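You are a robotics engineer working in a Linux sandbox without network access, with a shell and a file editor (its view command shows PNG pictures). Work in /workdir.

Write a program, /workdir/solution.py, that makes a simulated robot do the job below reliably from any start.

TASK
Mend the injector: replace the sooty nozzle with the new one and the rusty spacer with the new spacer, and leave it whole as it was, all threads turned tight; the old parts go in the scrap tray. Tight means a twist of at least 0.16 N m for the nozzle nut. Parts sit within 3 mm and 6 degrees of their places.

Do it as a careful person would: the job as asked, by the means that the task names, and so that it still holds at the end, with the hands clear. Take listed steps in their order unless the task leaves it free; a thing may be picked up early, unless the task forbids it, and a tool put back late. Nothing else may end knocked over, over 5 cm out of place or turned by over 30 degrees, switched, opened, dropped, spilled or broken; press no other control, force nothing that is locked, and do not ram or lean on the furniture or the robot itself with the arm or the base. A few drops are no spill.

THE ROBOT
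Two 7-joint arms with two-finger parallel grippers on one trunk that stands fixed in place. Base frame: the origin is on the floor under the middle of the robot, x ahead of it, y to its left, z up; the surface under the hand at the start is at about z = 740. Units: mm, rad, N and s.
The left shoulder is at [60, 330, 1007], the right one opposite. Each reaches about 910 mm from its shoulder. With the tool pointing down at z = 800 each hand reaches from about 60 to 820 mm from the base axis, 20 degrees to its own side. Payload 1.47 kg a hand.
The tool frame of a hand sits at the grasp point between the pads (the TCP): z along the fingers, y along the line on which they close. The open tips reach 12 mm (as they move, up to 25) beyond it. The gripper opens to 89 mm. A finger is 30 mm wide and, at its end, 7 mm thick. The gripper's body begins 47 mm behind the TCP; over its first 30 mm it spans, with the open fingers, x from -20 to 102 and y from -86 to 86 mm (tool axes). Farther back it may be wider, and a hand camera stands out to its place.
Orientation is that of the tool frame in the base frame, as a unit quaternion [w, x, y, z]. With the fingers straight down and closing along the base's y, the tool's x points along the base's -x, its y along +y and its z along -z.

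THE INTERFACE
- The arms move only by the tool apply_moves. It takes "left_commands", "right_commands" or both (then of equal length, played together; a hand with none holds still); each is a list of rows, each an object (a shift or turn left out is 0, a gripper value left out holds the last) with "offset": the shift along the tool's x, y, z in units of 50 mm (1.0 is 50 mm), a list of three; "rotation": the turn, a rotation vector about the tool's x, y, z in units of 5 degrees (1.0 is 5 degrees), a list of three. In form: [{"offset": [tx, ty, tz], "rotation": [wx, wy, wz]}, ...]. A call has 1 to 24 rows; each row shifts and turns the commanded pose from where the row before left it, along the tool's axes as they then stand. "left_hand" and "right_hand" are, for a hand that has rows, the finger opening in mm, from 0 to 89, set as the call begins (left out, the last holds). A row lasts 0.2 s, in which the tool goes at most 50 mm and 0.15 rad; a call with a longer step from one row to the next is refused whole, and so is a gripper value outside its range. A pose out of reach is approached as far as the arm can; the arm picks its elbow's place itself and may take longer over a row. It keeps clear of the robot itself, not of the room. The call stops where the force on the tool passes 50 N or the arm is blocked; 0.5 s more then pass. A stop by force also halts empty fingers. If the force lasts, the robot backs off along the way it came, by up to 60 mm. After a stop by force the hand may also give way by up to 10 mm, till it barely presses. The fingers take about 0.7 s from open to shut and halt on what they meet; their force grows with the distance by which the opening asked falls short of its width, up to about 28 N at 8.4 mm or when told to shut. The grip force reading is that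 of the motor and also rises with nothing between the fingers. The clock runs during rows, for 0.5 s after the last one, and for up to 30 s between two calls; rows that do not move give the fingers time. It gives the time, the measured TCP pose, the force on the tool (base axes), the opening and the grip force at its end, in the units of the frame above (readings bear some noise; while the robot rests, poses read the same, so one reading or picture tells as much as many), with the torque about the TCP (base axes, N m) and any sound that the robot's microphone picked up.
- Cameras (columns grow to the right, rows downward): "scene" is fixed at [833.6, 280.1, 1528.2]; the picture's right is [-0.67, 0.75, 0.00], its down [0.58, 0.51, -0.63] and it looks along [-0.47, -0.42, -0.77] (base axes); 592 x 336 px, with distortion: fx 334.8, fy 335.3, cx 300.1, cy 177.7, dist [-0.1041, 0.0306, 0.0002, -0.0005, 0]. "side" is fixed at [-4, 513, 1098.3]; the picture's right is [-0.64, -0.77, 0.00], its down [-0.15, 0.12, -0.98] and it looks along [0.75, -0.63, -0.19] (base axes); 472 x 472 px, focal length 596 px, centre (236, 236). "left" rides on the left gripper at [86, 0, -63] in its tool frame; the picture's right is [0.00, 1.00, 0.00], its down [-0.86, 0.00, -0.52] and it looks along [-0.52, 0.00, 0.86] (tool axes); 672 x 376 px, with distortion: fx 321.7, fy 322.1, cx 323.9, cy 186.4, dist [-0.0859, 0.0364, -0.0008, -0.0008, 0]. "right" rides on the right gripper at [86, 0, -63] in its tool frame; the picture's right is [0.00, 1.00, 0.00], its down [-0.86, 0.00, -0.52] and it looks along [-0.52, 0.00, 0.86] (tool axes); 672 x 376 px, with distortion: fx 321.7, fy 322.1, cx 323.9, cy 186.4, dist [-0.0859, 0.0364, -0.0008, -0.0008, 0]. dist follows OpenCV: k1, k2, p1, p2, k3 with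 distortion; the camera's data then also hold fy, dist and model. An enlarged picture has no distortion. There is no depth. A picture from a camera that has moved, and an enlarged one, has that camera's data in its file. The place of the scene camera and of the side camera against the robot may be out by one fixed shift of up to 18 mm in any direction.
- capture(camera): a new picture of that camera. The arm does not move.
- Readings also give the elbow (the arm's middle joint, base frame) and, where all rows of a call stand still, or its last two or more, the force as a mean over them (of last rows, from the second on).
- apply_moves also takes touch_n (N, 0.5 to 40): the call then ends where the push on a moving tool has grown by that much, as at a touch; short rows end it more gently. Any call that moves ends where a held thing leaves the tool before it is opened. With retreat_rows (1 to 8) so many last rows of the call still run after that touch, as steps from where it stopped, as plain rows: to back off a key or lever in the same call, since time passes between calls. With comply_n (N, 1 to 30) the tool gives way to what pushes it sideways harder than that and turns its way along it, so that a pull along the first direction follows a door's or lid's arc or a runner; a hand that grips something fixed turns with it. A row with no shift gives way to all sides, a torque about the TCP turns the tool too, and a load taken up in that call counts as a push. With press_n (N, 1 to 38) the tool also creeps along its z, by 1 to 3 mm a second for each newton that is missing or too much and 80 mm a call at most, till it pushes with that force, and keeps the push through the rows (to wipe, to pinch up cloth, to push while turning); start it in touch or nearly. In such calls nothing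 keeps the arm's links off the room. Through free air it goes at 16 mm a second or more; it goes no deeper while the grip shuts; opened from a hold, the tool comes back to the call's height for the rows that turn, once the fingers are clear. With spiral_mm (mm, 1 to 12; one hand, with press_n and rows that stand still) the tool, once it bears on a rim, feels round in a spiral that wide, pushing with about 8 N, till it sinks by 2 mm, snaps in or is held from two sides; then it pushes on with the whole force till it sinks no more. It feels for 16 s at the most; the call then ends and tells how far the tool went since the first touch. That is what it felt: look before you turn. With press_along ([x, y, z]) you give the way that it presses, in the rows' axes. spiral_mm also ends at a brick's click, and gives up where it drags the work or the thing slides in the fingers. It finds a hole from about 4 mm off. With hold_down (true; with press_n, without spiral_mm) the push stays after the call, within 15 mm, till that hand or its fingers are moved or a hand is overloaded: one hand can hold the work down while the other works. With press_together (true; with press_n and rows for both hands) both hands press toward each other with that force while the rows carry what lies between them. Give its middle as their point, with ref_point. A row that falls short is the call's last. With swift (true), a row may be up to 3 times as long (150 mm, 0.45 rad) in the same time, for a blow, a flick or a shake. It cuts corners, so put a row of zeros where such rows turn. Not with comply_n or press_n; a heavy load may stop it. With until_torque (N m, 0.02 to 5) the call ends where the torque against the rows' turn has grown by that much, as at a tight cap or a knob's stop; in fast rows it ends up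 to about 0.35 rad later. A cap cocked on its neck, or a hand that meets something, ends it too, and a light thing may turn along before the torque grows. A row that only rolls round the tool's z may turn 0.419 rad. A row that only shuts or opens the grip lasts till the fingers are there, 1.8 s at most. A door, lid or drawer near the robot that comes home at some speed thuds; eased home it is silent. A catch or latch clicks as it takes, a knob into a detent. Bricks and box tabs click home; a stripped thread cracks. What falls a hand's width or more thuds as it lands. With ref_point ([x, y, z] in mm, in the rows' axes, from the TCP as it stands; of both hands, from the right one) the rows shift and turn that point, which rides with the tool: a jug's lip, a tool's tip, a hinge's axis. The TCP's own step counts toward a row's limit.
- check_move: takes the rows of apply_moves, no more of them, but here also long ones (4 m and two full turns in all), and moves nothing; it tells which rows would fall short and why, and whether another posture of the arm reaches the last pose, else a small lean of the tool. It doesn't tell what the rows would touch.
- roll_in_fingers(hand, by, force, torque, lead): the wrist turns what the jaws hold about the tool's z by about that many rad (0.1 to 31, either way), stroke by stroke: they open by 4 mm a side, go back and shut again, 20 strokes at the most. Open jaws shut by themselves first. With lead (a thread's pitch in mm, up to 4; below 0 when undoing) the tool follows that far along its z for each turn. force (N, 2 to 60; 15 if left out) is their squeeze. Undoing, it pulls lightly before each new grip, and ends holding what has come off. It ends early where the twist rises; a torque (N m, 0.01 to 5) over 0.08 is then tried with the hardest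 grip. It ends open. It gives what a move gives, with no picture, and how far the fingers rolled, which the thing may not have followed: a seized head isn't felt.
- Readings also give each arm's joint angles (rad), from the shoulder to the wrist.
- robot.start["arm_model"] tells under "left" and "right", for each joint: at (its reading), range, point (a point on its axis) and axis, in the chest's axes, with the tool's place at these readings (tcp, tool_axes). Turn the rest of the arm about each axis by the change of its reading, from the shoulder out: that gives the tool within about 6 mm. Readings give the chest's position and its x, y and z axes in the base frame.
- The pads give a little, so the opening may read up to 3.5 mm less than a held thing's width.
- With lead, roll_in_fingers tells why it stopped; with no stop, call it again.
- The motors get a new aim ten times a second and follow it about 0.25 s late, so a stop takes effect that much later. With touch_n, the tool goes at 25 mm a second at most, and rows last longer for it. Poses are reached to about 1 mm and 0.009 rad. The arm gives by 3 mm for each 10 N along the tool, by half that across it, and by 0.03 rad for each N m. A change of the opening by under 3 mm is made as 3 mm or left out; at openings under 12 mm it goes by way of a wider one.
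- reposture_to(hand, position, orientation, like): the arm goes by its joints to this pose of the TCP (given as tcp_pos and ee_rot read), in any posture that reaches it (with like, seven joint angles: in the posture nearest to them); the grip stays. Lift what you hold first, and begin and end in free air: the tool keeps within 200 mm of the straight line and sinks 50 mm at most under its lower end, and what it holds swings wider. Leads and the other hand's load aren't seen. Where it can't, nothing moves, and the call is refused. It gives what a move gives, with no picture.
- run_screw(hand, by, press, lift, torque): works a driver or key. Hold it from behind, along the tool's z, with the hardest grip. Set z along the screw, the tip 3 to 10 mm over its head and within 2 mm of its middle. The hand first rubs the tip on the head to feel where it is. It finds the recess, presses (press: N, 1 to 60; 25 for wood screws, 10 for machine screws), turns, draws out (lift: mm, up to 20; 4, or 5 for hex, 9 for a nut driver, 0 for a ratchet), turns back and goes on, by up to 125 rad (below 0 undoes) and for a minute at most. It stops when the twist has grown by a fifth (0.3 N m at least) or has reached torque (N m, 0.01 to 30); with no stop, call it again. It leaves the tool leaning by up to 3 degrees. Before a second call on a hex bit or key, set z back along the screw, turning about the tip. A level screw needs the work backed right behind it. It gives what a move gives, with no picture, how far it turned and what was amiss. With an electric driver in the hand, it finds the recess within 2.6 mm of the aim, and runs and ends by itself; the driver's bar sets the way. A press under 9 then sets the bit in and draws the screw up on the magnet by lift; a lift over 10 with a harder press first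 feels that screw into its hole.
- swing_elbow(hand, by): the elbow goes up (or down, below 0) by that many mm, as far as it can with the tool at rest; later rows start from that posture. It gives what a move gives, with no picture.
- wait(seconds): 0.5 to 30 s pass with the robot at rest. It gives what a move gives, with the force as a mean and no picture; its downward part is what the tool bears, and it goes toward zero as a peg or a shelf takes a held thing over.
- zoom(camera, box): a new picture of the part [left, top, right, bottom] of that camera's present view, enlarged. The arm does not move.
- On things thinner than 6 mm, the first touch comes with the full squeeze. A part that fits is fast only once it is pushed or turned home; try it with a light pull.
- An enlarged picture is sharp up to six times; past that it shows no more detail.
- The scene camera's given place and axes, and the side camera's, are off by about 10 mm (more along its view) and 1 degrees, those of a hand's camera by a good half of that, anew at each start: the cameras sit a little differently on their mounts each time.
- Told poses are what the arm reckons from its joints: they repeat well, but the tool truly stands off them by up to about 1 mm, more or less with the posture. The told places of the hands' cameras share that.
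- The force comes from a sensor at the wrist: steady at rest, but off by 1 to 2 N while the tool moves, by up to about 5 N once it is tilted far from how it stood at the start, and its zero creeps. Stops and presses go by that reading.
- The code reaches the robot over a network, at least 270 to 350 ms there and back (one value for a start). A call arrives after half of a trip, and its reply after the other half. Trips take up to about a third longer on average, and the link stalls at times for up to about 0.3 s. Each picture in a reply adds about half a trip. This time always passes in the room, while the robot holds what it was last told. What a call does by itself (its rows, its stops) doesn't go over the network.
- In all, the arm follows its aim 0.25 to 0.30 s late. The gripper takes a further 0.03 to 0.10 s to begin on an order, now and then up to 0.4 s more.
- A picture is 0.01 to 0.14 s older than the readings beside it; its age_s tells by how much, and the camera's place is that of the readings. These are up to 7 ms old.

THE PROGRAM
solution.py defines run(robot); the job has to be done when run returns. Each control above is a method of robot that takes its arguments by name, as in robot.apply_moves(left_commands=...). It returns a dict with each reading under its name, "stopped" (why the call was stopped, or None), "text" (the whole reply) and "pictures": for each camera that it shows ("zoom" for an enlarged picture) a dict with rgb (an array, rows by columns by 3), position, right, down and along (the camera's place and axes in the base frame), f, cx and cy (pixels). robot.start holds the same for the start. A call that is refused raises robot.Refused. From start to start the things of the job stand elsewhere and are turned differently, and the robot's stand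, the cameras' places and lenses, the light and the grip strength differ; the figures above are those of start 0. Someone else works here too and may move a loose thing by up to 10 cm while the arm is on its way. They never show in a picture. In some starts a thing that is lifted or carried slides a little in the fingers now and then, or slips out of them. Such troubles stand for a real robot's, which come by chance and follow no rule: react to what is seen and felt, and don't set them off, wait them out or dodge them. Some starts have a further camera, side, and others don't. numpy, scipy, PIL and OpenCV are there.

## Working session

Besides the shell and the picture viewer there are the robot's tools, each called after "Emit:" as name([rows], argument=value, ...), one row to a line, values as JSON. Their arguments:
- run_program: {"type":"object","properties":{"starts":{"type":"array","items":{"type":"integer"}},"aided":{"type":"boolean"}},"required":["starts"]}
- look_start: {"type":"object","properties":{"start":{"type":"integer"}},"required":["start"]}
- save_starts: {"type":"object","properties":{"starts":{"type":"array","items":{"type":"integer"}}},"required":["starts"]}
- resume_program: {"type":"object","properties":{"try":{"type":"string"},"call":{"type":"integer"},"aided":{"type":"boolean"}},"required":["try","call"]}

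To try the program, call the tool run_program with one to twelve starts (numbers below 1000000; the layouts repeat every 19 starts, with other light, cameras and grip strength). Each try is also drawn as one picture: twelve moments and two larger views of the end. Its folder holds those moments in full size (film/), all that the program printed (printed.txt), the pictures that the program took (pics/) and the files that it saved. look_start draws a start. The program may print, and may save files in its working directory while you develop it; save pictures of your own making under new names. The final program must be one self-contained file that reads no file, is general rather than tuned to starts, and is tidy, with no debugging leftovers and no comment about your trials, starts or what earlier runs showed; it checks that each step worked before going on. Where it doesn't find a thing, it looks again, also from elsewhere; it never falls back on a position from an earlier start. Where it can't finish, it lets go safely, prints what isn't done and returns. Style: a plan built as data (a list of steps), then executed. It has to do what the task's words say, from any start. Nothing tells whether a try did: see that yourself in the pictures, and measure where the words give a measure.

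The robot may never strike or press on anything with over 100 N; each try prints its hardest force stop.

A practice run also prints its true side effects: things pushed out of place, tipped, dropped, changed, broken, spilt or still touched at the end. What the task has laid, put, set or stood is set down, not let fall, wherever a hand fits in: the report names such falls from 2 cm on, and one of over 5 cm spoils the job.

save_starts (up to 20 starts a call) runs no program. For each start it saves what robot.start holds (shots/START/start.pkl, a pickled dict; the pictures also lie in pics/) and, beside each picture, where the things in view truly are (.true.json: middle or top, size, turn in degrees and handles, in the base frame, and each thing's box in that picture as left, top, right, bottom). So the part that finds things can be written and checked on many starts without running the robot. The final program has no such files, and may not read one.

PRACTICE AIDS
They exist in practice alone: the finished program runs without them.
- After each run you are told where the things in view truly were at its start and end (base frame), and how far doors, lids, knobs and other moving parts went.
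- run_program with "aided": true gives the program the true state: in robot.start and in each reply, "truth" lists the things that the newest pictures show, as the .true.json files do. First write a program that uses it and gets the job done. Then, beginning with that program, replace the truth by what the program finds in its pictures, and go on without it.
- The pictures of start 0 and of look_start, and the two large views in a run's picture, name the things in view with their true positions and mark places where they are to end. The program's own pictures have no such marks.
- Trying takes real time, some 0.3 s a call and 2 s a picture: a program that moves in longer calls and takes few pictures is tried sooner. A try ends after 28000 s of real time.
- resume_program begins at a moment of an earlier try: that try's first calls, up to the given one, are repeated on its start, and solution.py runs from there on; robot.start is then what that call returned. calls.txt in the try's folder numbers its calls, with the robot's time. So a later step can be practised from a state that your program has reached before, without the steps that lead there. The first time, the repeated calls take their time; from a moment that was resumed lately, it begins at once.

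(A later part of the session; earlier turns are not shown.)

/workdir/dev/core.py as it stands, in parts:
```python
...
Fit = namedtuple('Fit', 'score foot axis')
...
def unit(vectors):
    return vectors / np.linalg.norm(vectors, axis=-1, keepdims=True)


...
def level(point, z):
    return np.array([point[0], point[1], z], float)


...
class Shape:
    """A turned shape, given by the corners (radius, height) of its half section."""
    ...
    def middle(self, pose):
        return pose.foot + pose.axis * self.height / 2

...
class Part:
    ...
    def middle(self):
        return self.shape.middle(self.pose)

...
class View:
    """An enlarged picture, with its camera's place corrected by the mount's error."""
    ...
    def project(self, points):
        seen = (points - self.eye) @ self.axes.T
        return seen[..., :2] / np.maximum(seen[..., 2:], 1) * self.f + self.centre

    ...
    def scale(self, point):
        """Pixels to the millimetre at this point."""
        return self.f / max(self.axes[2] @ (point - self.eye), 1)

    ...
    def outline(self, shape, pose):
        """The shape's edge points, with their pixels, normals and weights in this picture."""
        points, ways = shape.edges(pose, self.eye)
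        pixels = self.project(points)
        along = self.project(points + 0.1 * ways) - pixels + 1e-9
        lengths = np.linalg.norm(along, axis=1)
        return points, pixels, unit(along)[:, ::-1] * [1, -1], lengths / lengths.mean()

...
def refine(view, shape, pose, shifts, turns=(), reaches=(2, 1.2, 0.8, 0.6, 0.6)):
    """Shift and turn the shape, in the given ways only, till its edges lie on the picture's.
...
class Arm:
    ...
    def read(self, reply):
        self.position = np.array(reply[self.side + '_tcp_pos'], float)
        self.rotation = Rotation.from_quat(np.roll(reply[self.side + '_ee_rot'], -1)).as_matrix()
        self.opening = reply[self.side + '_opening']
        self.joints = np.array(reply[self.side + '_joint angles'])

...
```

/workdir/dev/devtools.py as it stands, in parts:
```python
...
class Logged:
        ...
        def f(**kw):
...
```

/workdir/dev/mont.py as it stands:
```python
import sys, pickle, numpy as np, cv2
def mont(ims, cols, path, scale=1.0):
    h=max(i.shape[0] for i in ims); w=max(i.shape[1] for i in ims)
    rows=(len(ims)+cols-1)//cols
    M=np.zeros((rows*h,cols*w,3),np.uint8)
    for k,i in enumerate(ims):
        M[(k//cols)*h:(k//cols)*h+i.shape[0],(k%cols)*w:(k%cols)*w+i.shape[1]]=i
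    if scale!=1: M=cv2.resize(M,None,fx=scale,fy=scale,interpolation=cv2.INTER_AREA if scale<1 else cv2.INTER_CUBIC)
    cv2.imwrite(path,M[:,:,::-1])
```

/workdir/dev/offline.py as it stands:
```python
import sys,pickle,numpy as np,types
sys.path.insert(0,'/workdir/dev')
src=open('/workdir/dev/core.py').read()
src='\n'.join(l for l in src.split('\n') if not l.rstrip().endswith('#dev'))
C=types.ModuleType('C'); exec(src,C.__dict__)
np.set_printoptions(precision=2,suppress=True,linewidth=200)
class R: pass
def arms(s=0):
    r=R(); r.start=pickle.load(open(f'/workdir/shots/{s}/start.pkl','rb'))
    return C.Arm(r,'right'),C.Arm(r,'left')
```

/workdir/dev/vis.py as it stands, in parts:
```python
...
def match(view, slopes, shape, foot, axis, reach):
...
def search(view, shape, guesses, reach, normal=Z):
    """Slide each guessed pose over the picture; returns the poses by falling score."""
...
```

```bash
cd /workdir; cat dev/sh.py; grep -h -A1 "fit in hand" runs/014_start*/dev.txt | grep -v "^--" | paste - - | cut -c1-170 | awk 'NR%1==0' | head -70; ls runs/014_start2 | head; ls runs/014_start2/pics | head -5
```

```text
import sys,glob,pickle; sys.path.insert(0,'/workdir/dev')
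from mont import *
# usage: sh.py run regex [run regex ...] : overlays whose log line matches
import re
ims=[]
for run,pat in zip(sys.argv[1::2],sys.argv[2::2]):
    lines=[l for l in open(f'/workdir/runs/{run}/dev.txt') if re.match(r'\[\d+ \d+s\]     (fit |chart)',l)]
    fs=sorted(glob.glob(f'/workdir/runs/{run}/shot_*.jpg'))
    all_=[cv2.imread(f)[:,:,::-1] for f in fs]
    all_=[i for i in all_ if i.shape[:2]==(360,360)]
    assert len(all_)==len(lines),(len(all_),len(lines))
    ims+=[i for i,l in zip(all_,lines) if re.search(pat,l)]
print(len(ims)); ims=ims[:42]
c=4 if len(ims)<=12 else 5 if len(ims)<=20 else 6 if len(ims)<=30 else 7
mont(ims,c,'/workdir/view/a.png',min(1,1900/c/360))
[111 320s]     fit in hand 0.49 [476.28 -29.34 985.29] [ 0.   -0.01  1.  ] 	[111 320s]    in hand: moved [-0.23  0.14 -3.49] axis [-0.01 -0.01 -1.  ] score 0.49
[198 501s]     fit in hand 0.72 [474.58 -27.86 872.79] [0.01 0.   1.  ] 	[198 501s]    in hand: moved [-1.02 -0.27  1.71] axis [ 0.01  0.   -1.  ] score 0.72
[201 504s]     fit in hand 0.74 [475.35 -28.75 867.71] [0.01 0.01 1.  ] 	[201 504s]    in hand: moved [-0.24  0.07  0.48] axis [ 0.01  0.   -1.  ] score 0.74
[204 507s]     fit in hand 0.72 [475.1  -27.03 867.65] [0.01 0.01 1.  ] 	[204 507s]    in hand: moved [-0.02 -0.4   0.06] axis [ 0.01  0.   -1.  ] score 0.72
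[207 510s]     fit in hand 0.75 [475.07 -28.5  867.42] [0.01 0.01 1.  ] 	[207 510s]    in hand: moved [-0.04  0.17 -0.17] axis [ 0.01  0.   -1.  ] score 0.75
[235 566s]     fit in hand 0.51 [473.87 -27.79 895.41] [ 0. -0.  1.] 	[235 566s]    in hand: moved [-1.61 -1.23  1.89] axis [ 0.  0. -1.] score 0.51
[238 569s]     fit in hand 0.54 [475.29 -29.09 888.63] [ 0. -0.  1.] 	[238 569s]    in hand: moved [ 0.27 -0.17 -0.02] axis [ 0.  0. -1.] score 0.54
[241 572s]     fit in hand 0.54 [475.44 -27.84 889.31] [ 0. -0.  1.] 	[241 572s]    in hand: moved [-0.08  0.09 -0.28] axis [ 0.  0. -1.] score 0.54
[120 373s]     fit in hand 0.57 [576.13 -29.89 979.26] [ 0.   -0.01  1.  ] 	[120 373s]    in hand: moved [-0.79  0.31 -3.07] axis [-0.   -0.01 -1.  ] score 0.57
[242 608s]     fit in hand 0.56 [604.6   74.31 977.23] [0.01 0.01 1.  ] 	[242 608s]    in hand: moved [-2.56 -0.37  2.68] axis [ 0.01 -0.   -1.  ] score 0.56
[301 743s]     fit in hand 0.69 [572.54 -30.52 872.12] [0.01 0.01 1.  ] 	[301 743s]    in hand: moved [-2.22 -0.37  1.89] axis [ 0.01 -0.   -1.  ] score 0.69
[304 746s]     fit in hand 0.69 [575.4  -29.54 867.88] [0.01 0.01 1.  ] 	[304 746s]    in hand: moved [ 0.09 -0.04  0.25] axis [ 0.01 -0.   -1.  ] score 0.69
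[337 813s]     fit in hand 0.51 [573.41 -28.7  893.18] [ 0.01 -0.01  1.  ] 	[337 813s]    in hand: moved [-2.11 -0.3   3.23] axis [ 0.01  0.   -1.  ] score 0.51
[340 816s]     fit in hand 0.51 [575.34 -30.11 889.33] [ 0.01 -0.01  1.  ] 	[340 816s]    in hand: moved [-0.03 -0.18 -0.05] axis [ 0.01  0.   -1.  ] score 0.51
[374 880s]     fit in hand 0.67 [574.63 -30.05 938.71] [0. 0. 1.] 	[374 880s]    in hand: moved [-1.19 -0.07  0.89] axis [-0. -0. -1.] score 0.67
[377 884s]     fit in hand 0.66 [574.75 -28.98 933.12] [0. 0. 1.] 	[377 884s]    in hand: moved [ 0.17 -0.18  0.49] axis [-0. -0. -1.] score 0.66
[380 887s]     fit in hand 0.67 [575.59 -29.39 933.65] [0. 0. 1.] 	[380 887s]    in hand: moved [ 0.12  0.17 -0.53] axis [-0. -0. -1.] score 0.67
[120 341s]     fit in hand 0.63 [424.73 -31.63 987.86] [-0.01  0.03  1.  ] 	[120 341s]    in hand: moved [-1.48  0.1  -3.75] axis [ 0.02  0.   -1.  ] score 0.63
[226 564s]     fit in hand 0.66 [422.77 -30.24 872.93] [0. 0. 1.] 	[226 564s]    in hand: moved [-1.93  0.64  2.06] axis [ 0. -0. -1.] score 0.66
[229 567s]     fit in hand 0.65 [423.9  -30.76 868.2 ] [0. 0. 1.] 	[229 567s]    in hand: moved [-0.4  -0.15  0.43] axis [ 0. -0. -1.] score 0.65
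[232 570s]     fit in hand 0.66 [425.67 -30.5  869.04] [0. 0. 1.] 	[232 570s]    in hand: moved [ 0.31 -0.23 -0.23] axis [ 0. -0. -1.] score 0.66
[235 573s]     fit in hand 0.64 [424.07 -30.91 869.11] [0. 0. 1.] 	[235 573s]    in hand: moved [-0.07  0.08 -0.17] axis [ 0. -0. -1.] score 0.64
[271 644s]     fit in hand 0.54 [425.2  -31.68 894.78] [0.01 0.01 1.  ] 	[271 644s]    in hand: moved [-0.76  1.22  1.52] axis [ 0.01 -0.   -1.  ] score 0.54
[274 648s]     fit in hand 0.54 [425.88 -30.53 889.61] [0.01 0.01 1.  ] 	[274 648s]    in hand: moved [0.19 0.07 0.37] axis [ 0.01 -0.   -1.  ] score 0.54
[302 702s]     fit in hand 0.62 [424.32 -31.75 939.11] [0.01 0.01 1.  ] 	[302 702s]    in hand: moved [-0.72  0.6   1.3 ] axis [ 0.01  0.   -1.  ] score 0.62
[305 705s]     fit in hand 0.61 [425.83 -30.92 933.51] [0.01 0.01 1.  ] 	[305 705s]    in hand: moved [ 0.01 -0.31 -0.1 ] axis [ 0.01  0.   -1.  ] score 0.61
[129 361s]     fit in hand 0.60 [375.79 -30.37 983.01] [-0.    0.02  1.  ] 	[129 361s]    in hand: moved [-1.47  0.21 -4.3 ] axis [ 0.02  0.01 -1.  ] score 0.60
[216 542s]     fit in hand 0.63 [471.28  60.02 978.15] [-0.  0.  1.] 	[216 542s]    in hand: moved [-2.18  1.39  2.06] axis [-0.48  0.   -0.88] score 0.63
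[244 608s]     fit in hand 0.70 [373.67 -30.37 872.65] [0.01 0.01 1.  ] 	[244 608s]    in hand: moved [-1.68  0.22  1.26] axis [ 0.01 -0.   -1.  ] score 0.70
[247 611s]     fit in hand 0.70 [375.59 -30.36 867.99] [0.01 0.01 1.  ] 	[247 611s]    in hand: moved [ 0.11  0.36 -0.04] axis [ 0.01 -0.   -1.  ] score 0.70
[250 614s]     fit in hand 0.69 [374.9  -28.69 868.11] [0.01 0.01 1.  ] 	[250 614s]    in hand: moved [-0.6  -0.39  0.08] axis [ 0.01 -0.   -1.  ] score 0.69
[253 618s]     fit in hand 0.69 [375.38 -30.05 867.77] [0.01 0.01 1.  ] 	[253 618s]    in hand: moved [0.73 0.23 0.34] axis [ 0.01 -0.   -1.  ] score 0.69
[286 684s]     fit in hand 0.50 [374.66 -28.38 894.38] [ 0.01 -0.01  1.  ] 	[286 684s]    in hand: moved [-1.79 -0.53  1.92] axis [ 0.01  0.   -1.  ] score 0.50
[289 688s]     fit in hand 0.51 [375.74 -29.19 889.14] [ 0. -0.  1.] 	[289 688s]    in hand: moved [ 0.39 -0.27 -0.36] axis [ 0.  0. -1.] score 0.51
[322 749s]     fit in hand 0.57 [373.97 -30.1  939.2 ] [-0.  0.  1.] 	[322 749s]    in hand: moved [-1.37 -0.06  1.1 ] axis [ 0. -0. -1.] score 0.57
[325 752s]     fit in hand 0.58 [375.39 -29.27 933.8 ] [-0.  0.  1.] 	[325 752s]    in hand: moved [ 0.69  0.33 -0.1 ] axis [-0. -0. -1.] score 0.58
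[122 382s]     fit in hand 0.63 [375.63 -29.17 984.19] [-0.    0.02  1.  ] 	[122 382s]    in hand: moved [-1.07  0.04 -3.8 ] axis [ 0.02 -0.01 -1.  ] score 0.63
[210 571s]     fit in hand 0.59 [372.88 -29.93 873.7 ] [0.01 0.   1.  ] 	[210 571s]    in hand: moved [-2.07 -0.09  2.  ] axis [ 0.01 -0.   -1.  ] score 0.59
[213 574s]     fit in hand 0.58 [374.84 -27.92 868.33] [0.01 0.   1.  ] 	[213 574s]    in hand: moved [ 0.26 -0.33 -0.13] axis [ 0.01 -0.   -1.  ] score 0.58
[216 577s]     fit in hand 0.59 [375.57 -28.75 868.34] [0.01 0.   1.  ] 	[216 577s]    in hand: moved [-0.34 -0.16  0.39] axis [ 0. -0. -1.] score 0.59
[219 581s]     fit in hand 0.59 [374.7  -27.89 868.29] [0.01 0.   1.  ] 	[219 581s]    in hand: moved [ 0.07  0.12 -0.14] axis [ 0. -0. -1.] score 0.59
[228 602s]     fit in hand 0.55 [372.78 -30.11 875.83] [0.09 0.09 0.99] 	[228 602s]    in hand: moved [-1.02  0.23 -0.5 ] axis [ 0.13 -0.   -0.99] score 0.55
[231 605s]     fit in hand 0.56 [375.13 -28.77 868.36] [-0.  0.  1.] 	[231 605s]    in hand: moved [-0.28 -0.12 -0.03] axis [ 0.12 -0.   -0.99] score 0.56
[259 662s]     fit in hand 0.47 [374.46 -28.64 894.5 ] [-0.01 -0.01  1.  ] 	[259 662s]    in hand: moved [-0.07 -0.31  2.  ] axis [-0.01 -0.   -1.  ] score 0.47
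[262 665s]     fit in hand 0.50 [374.49 -28.66 890.3 ] [-0.   -0.01  1.  ] 	[262 665s]    in hand: moved [-0.3   0.25 -0.6 ] axis [-0.01 -0.   -1.  ] score 0.50
[290 717s]     fit in hand 0.57 [374.4  -29.11 940.2 ] [-0.01 -0.    1.  ] 	[290 717s]    in hand: moved [-1.56  0.26  0.89] axis [-0.01 -0.   -1.  ] score 0.57
[293 720s]     fit in hand 0.54 [374.07 -28.47 933.99] [-0.01 -0.    1.  ] 	[293 720s]    in hand: moved [ 0.5  -0.13  0.21] axis [-0.01 -0.   -1.  ] score 0.54
[296 723s]     fit in hand 0.55 [375.32 -28.24 934.01] [-0.01 -0.    1.  ] 	[296 723s]    in hand: moved [-0.05 -0.27 -0.02] axis [-0.01 -0.   -1.  ] score 0.55
[299 727s]     fit in hand 0.56 [373.78 -28.74 933.61] [-0.01 -0.    1.  ] 	[299 727s]    in hand: moved [-0.26  0.33  0.21] axis [-0.01 -0.   -1.  ] score 0.56
[122 336s]     fit in hand 0.59 [ 474.94 -130.89  985.38] [-0.    0.01  1.  ] 	[122 336s]    in hand: moved [-0.2  -0.37 -4.59] axis [ 0.01 -0.   -1.  ] score 0.59
[214 530s]     fit in hand 0.70 [ 473.97 -130.32  871.89] [ 0.   -0.01  1.  ] 	[214 530s]    in hand: moved [-1.53 -0.22  2.11] axis [ 0.01  0.   -1.  ] score 0.70
[217 533s]     fit in hand 0.70 [ 475.15 -130.57  868.04] [ 0.01 -0.01  1.  ] 	[217 533s]    in hand: moved [ 0.02  0.19 -0.45] axis [ 0.01  0.   -1.  ] score 0.70
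[252 604s]     fit in hand 0.52 [ 474.7  -129.19  895.36] [0. 0. 1.] 	[252 604s]    in hand: moved [-0.79  0.66  1.53] axis [ 0. -0. -1.] score 0.52
[255 608s]     fit in hand 0.52 [ 475.6  -130.21  888.61] [-0.  0.  1.] 	[255 608s]    in hand: moved [-0.12 -0.2   0.46] axis [-0. -0. -1.] score 0.52
[258 611s]     fit in hand 0.51 [ 475.12 -129.29  889.91] [-0.  0.  1.] 	[258 611s]    in hand: moved [-0.22 -0.23  0.1 ] axis [ 0. -0. -1.] score 0.51
[286 662s]     fit in hand 0.66 [ 475.52 -129.96  938.85] [ 0. -0.  1.] 	[286 662s]    in hand: moved [-0.8   0.57  1.85] axis [ 0.  0. -1.] score 0.66
[289 666s]     fit in hand 0.66 [ 475.   -128.85  933.72] [ 0. -0.  1.] 	[289 666s]    in hand: moved [-0.21 -0.34 -0.76] axis [ 0.  0. -1.] score 0.66
[292 669s]     fit in hand 0.65 [ 475.34 -130.27  933.67] [ 0.   -0.01  1.  ] 	[292 669s]    in hand: moved [-0.26  0.54  0.25] axis [-0.  0. -1.] score 0.65
[295 672s]     fit in hand 0.65 [ 476.15 -128.96  933.9 ] [ 0.01 -0.    1.  ] 	[295 672s]    in hand: moved [ 0.23 -0.2  -0.43] axis [ 0.  0. -1.] score 0.65
calls.txt
dev.txt
film
film.png
meta.pkl
pics
printed.txt
shot_001.jpg
shot_002.jpg
shot_003.jpg
000_left.json
000_left.png
000_right.json
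000_right.png
000_scene.json
```

```bash
cd /workdir; ls runs/014_start2/pics | sed -n 1,200p | tr '\n' ' ' | cut -c1-1500; cat runs/014_start2/pics/229_zoom.json 2>/dev/null; sed -n 225,232p runs/014_start2/calls.txt | cut -c1-200
```

```text
000_left.json 000_left.png 000_right.json 000_right.png 000_scene.json 000_scene.png 000_side.json 000_side.png 008_zoom.json 008_zoom.png 009_zoom.json 009_zoom.png 011_zoom.json 011_zoom.png 012_zoom.json 012_zoom.png 016_zoom.json 016_zoom.png 017_zoom.json 017_zoom.png 028_zoom.json 028_zoom.png 030_zoom.json 030_zoom.png 034_zoom.json 034_zoom.png 040_zoom.json 040_zoom.png 046_zoom.json 046_zoom.png 053_zoom.json 053_zoom.png 058_zoom.json 058_zoom.png 077_zoom.json 077_zoom.png 080_zoom.json 080_zoom.png 087_zoom.json 087_zoom.png 093_zoom.json 093_zoom.png 099_zoom.json 099_zoom.png 104_zoom.json 104_zoom.png 116_zoom.json 116_zoom.png 117_zoom.json 117_zoom.png 118_zoom.json 118_zoom.png 119_zoom.json 119_zoom.png 123_zoom.json 123_zoom.png 134_zoom.json 134_zoom.png 151_zoom.json 151_zoom.png 168_zoom.json 168_zoom.png 172_zoom.json 172_zoom.png 185_zoom.json 185_zoom.png 196_zoom.json 196_zoom.png 201_zoom.json 201_zoom.png 215_zoom.json 215_zoom.png 226_zoom.json 226_zoom.png 233_zoom.json 233_zoom.png 238_zoom.json 238_zoom.png 250_zoom.json 250_zoom.png 255_zoom.json 255_zoom.png 266_zoom.json 266_zoom.png 269_zoom.json 269_zoom.png 272_zoom.json 272_zoom.png 275_zoom.json 275_zoom.png 286_zoom.json 286_zoom.png 297_zoom.json 297_zoom.png 303_zoom.json 303_zoom.png 313_zoom.json 313_zoom.png 317_zoom.json 317_zoom.png 326_zoom.json 326_zoom.png 331_zoom.json 331_zoom.png 337_zoom.json 337_zoom.png 346_zoom.json 346_zoom.png 349_zoom.json 349_zoom.png 360_zoom.js
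225 563.6 s apply_moves
226 563.9 s zoom
227 565.7 s apply_moves
228 566.8 s apply_moves
229 567.1 s zoom
230 568.9 s apply_moves
231 570.0 s apply_moves
232 570.3 s zoom
```

```bash
cd /workdir; cat >> dev/offline.py <<'EOF'
import glob,json,cv2
def metas(run):
    """meta entries of a run, each with a loader of its View"""
    d=f'/workdir/runs/{run}'
    zooms=[int(l.split()[0]) for l in open(d+'/calls.txt') if l.split()[-1]=='zoom']
    files=sorted(glob.glob(d+'/pics/*_zoom.png'),key=lambda f:int(f.split('/')[-1].split('_')[0]))
    assert len(zooms)==len(files),(len(zooms),len(files))
    fm=dict(zip(zooms,files)); out=pickle.load(open(d+'/meta.pkl','rb'))
    for m in out: m['file']=fm[m['n']]; m['run']=run
    return out
def view_of(m):
    j=json.load(open(m['file'][:-3]+'json'))
    j=j.get('camera',j) if isinstance(j.get('camera',j),dict) else j
    pic={k:np.array(v) if isinstance(v,list) else v for k,v in j.items()}
    pic['rgb']=np.ascontiguousarray(cv2.imread(m['file'])[:,:,::-1])
    v=C.View(pic,np.zeros(6),m['wood']); v.eye,v.axes=m['eye'],m['axes']; return v
def overlay(view,shape,fit,out=700,margin=10):
    P=shape.middle(fit); u,v=view.project(P); w=(max(shape.height/2,shape.radius)+margin)*view.scale(P); k=out/2/w
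    M=np.array([[k,0,out/2-u*k],[0,k,out/2-v*k]])
    im=cv2.warpAffine((255*(view.picture['rgb']/255.)**0.7).astype(np.uint8),M,(out,out),flags=cv2.INTER_CUBIC)
    for a,b in view.outline(shape,fit)[1]*k+M[:,2]: cv2.circle(im,(int(np.clip(a,-999,1999)*8),int(np.clip(b,-999,1999)*8)),10,(0,255,0),-1,cv2.LINE_AA,3)
    return im
EOF
cat runs/014_start2/pics/266_zoom.json; cat > dev/t8.py <<'EOF'
from offline import *
from mont import mont
ims=[]
for run,ns in (('014_start2',(229,274)),('014_start1',(304,340)),('014_start6',(217,255))):
    for m in metas(run):
        if m['n'] in ns and m['tag']=='in hand':
            fit=C.Fit(*m['fit']); sh=C.SPACER if m['n']==ns[0] else C.NOZZLE
            ims.append(overlay(view_of(m),sh,fit,620,8))
mont(ims[::2]+ims[1::2],3,'/workdir/view/a.png',1)
EOF
cd dev && python t8.py
```

```text
{"position": [485.9, -92.2, 961.1], "right": [-0.7016, -0.7126, 0.0026], "down": [-0.6106, 0.6029, 0.5135], "along": [-0.3675, 0.3587, -0.8581], "f": 715.7, "cx": 330.0, "cy": -0.4, "age_s": 0.042}
```

View /workdir/view/a.png

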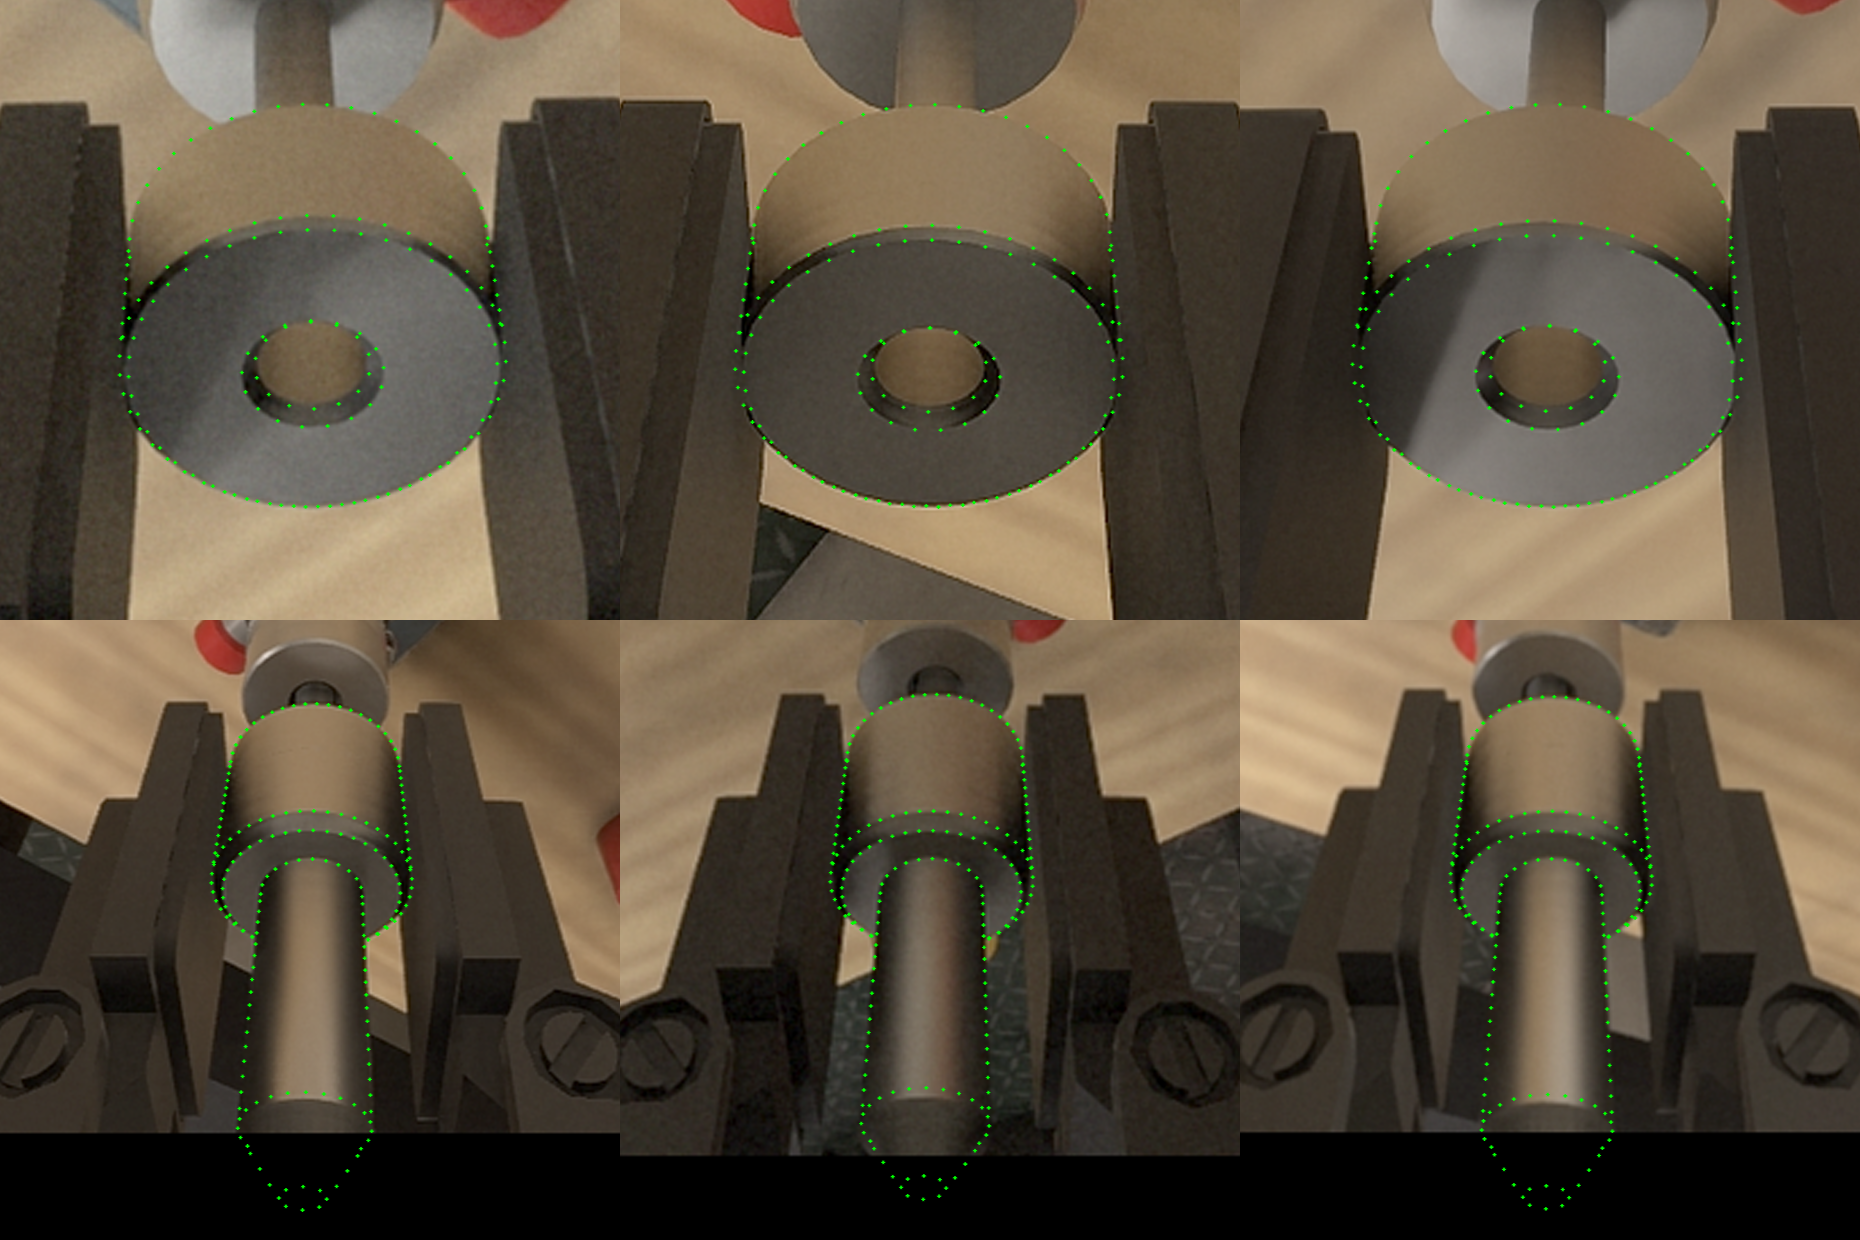

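```bash
cd /workdir/dev; cat > t8.py <<'EOF'
from offline import *
import re,itertools
data={'S':[],'N':[],'U':[]}
for d in sorted(glob.glob('/workdir/runs/01[34]_start*')):
    run=d.split('/')[-1]; log=open(d+'/dev.txt').read().split('\n'); step=None; first={}
    for l in log:
        if 'STEP' in l: step=l; seen=False
        m=re.match(r'\[(\d+) \d+s\]    in hand: moved \[(.*?)\]',l)
        if m and not seen and step and re.search('fitted|put on',step):
            seen=True; first[int(m[1])]=('S' if 'spacer' in step else 'N' if 'nozzle' in step else 'U',np.array(m[2].split(),float))
    try: ms=metas(run)
    except Exception as e: print(run,e); continue
    for m in ms:
        if m['tag']=='in hand' and m['n'] in first:
            k,moved=first[m['n']]; fit=C.Fit(*m['fit']); v=view_of(m)
            cam=v.eye-fit.foot; 
            if abs(fit.axis[2])>0.99: data[k].append((v,fit,fit.foot[2]+moved[2],run))
def ev(k,corners,verbose=False):
    sh=C.Shape(corners); sc=[];dz=[]
    for v,fit,z,run in data[k]:
        f=C.refine(v,sh,fit,[C.X,C.Y,C.Z],[np.cross(C.Z,C.unit(C.level(v.eye-fit.foot,0)))],(1.2,0.8,0.6,0.4,0.4,0.4)); sc.append(f.score); dz.append(f.foot[2]-z)
    if verbose: print(np.array(dz),np.array(sc))
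    return np.mean(sc),np.mean(dz)
S=lambda p:[(p[0],p[1]),(p[0]+p[1],0),(12-p[4],0),(12,p[4]),(12,p[3]-p[2]),(12-p[2],p[3]),(p[0]+p[1],p[3]),(p[0],p[3]-p[1])]
N=lambda p:[(0,12),(3.6,12),(3.6,0),(12-p[5],0),(12,p[5]),(12,p[0]-p[1]),(12-p[1],p[0]),(p[2],p[0]),(p[2],p[3]),(p[4],54),(0,54)]
U=lambda p:[(13,46),(13,0),(p[0]-p[5],0),(p[0],p[5]),(p[0],p[1]-p[2]),(p[0]-p[2],p[1]),(p[3]+p[4],p[1]),(p[3],p[1]-p[4]),(p[3],46)]
for k,F,p in (('S',S,[3.6,0.8,0.6,12,0.01]),('N',N,[22,1.5,6,48.5,2,0.01]),('U',U,[17.3,51,0.6,7,0.9,0.01])):
    print(k,len(data[k])); p=np.array(p,float); b=ev(k,F(p),True); print(p,b)
    for st in (0.4,0.2,0.2,0.1,0.1):
        for i in range(len(p)):
            for s in (st,-st):
                q=p.copy(); q[i]+=s
                if q[i]<0: continue
                e=ev(k,F(q))
                if e[0]>b[0]+0.001: p,b=q,e; break
    print(p,b); ev(k,F(p),True)
EOF
time python t8.py
```

```text
S 8
[-2.63 -1.94 -1.72 -1.87 -2.17 -2.11 -2.05 -2.01] [0.59 0.65 0.64 0.63 0.58 0.54 0.51 0.63]
[ 3.6   0.8   0.6  12.    0.01] (np.float64(0.5969036810331596), np.float64(-2.062179947445273))
[ 3.4   1.    0.5  11.8   0.01] (np.float64(0.6426689764891815), np.float64(-1.7173272983343253))
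[-2.15 -1.58 -1.47 -1.55 -1.82 -1.76 -1.71 -1.7 ] [0.67 0.7  0.7  0.67 0.63 0.56 0.54 0.68]
N 7
[-1.51 -2.12 -3.54 -1.71 -1.93 -2.15 -1.8 ] [0.48 0.54 0.54 0.56 0.52 0.47 0.54]
[22.    1.5   6.   48.5   2.    0.01] (np.float64(0.5206908281438622), np.float64(-2.108780999813478))
[21.6   1.4   6.2  48.7   1.2   0.01] (np.float64(0.5732671703994121), np.float64(-1.9166474883982119))
[-1.05 -1.82 -3.23 -1.65 -1.9  -2.04 -1.73] [0.49 0.6  0.6  0.63 0.55 0.52 0.62]
U 6
[-1.22 -0.71 -1.22 -0.84 -0.82 -1.8 ] [0.72 0.69 0.63 0.56 0.59 0.67]
[17.3  51.    0.6   7.    0.9   0.01] (np.float64(0.6432493714543899), np.float64(-1.1020955708249478))
[17.6  50.5   0.5   7.    0.9   0.01] (np.float64(0.6900106888825205), np.float64(-1.2218722679066143))
[-1.38 -0.86 -1.25 -1.09 -0.82 -1.92] [0.74 0.71 0.69 0.62 0.65 0.74]
real	0m12.086s
user	0m12.132s
sys	0m0.106s
```

```bash
cd /workdir; cat dev/mont.py; cat > dev/t8.py <<'EOF'
from offline import *
from mont import mont
import os
ims=[]
for s in range(19):
    T=json.load(open(glob.glob(f'/workdir/shots/{s}/pics/*scene.true.json')[0])) if glob.glob(f'/workdir/shots/{s}/pics/*scene.true.json') else json.load(open(glob.glob(f'/workdir/shots/{s}/*scene*.true.json')[0]))
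    T=T if isinstance(T,list) else T.get('things',T)
    d={t['name']:t for t in T}
    g=lambda n: (d[n].get('centre') or d[n].get('top') or d[n].get('middle')) if n in d else None
    o=np.array(g('nozzle nut'))
    print(s,o[:2],*[(n[:8],(np.array(g(n))-o)[:2].astype(int).tolist()) for n in d if g(n) and ('new' in n or 'tray' in n)])
    f=glob.glob(f'/workdir/shots/{s}/**/*scene.png',recursive=True)[0]
    if s in (0,1,3,6,9,13): ims.append(cv2.imread(f)[:,:,::-1])
mont(ims,3,'/workdir/view/a.png',1)
EOF
cd dev; python t8.py
```

```text
import sys, pickle, numpy as np, cv2
def mont(ims, cols, path, scale=1.0):
    h=max(i.shape[0] for i in ims); w=max(i.shape[1] for i in ims)
    rows=(len(ims)+cols-1)//cols
    M=np.zeros((rows*h,cols*w,3),np.uint8)
    for k,i in enumerate(ims):
        M[(k//cols)*h:(k//cols)*h+i.shape[0],(k%cols)*w:(k%cols)*w+i.shape[1]]=i
    if scale!=1: M=cv2.resize(M,None,fx=scale,fy=scale,interpolation=cv2.INTER_AREA if scale<1 else cv2.INTER_CUBIC)
    cv2.imwrite(path,M[:,:,::-1])
0 [475. -30.] ('new spac', [104, -38]) ('new nozz', [-26, 152]) ('scrap tr', [30, -220])
1 [575. -30.] ('new spac', [-111, -51]) ('new nozz', [-52, 203]) ('scrap tr', [30, -220])
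2 [425. -30.] ('new spac', [108, 172]) ('new nozz', [-129, 182]) ('scrap tr', [30, -220])
3 [375. -30.] ('new spac', [93, 92]) ('new nozz', [86, 250]) ('scrap tr', [30, -220])
4 [375. -30.] ('new spac', [1, 113]) ('new nozz', [64, -66]) ('scrap tr', [139, 87])
5 [375. -30.] ('new spac', [-97, 217]) ('new nozz', [60, -72]) ('scrap tr', [30, -220])
6 [ 475. -130.] ('new spac', [110, 265]) ('new nozz', [38, 181]) ('scrap tr', [30, -220])
7 [575. -30.] ('new spac', [89, -89]) ('new nozz', [-63, -109]) ('scrap tr', [30, -220])
8 [575. -30.] ('new spac', [-95, 21]) ('new nozz', [-69, 117]) ('scrap tr', [30, -220])
9 [375. -30.] ('new spac', [159, 57]) ('new nozz', [-89, -55]) ('scrap tr', [30, -220])
10 [375. -30.] ('new spac', [32, 125]) ('new nozz', [82, 201]) ('scrap tr', [30, -220])
11 [375. -30.] ('new spac', [112, 24]) ('new nozz', [-6, 219]) ('scrap tr', [30, -220])
12 [375. -30.] ('new spac', [-96, 72]) ('new nozz', [19, 129]) ('scrap tr', [30, -220])
13 [375. -30.] ('new spac', [141, 62]) ('new nozz', [-103, 282]) ('scrap tr', [30, -220])
14 [375. -30.] ('new spac', [147, -33]) ('new nozz', [-31, -117]) ('scrap tr', [30, -220])
15 [ 375. -130.] ('new spac', [5, 190]) ('new nozz', [118, 124]) ('scrap tr', [30, -220])
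16 [425. -80.] ('new spac', [-11, 130]) ('new nozz', [111, 64]) ('scrap tr', [30, -220])
17 [375. -30.] ('new spac', [2, 240]) ('new nozz', [-77, 110]) ('scrap tr', [30, -220])
18 [475. -30.] ('new spac', [7, 297]) ('new nozz', [-102, -53]) ('scrap tr', [30, -220])
```

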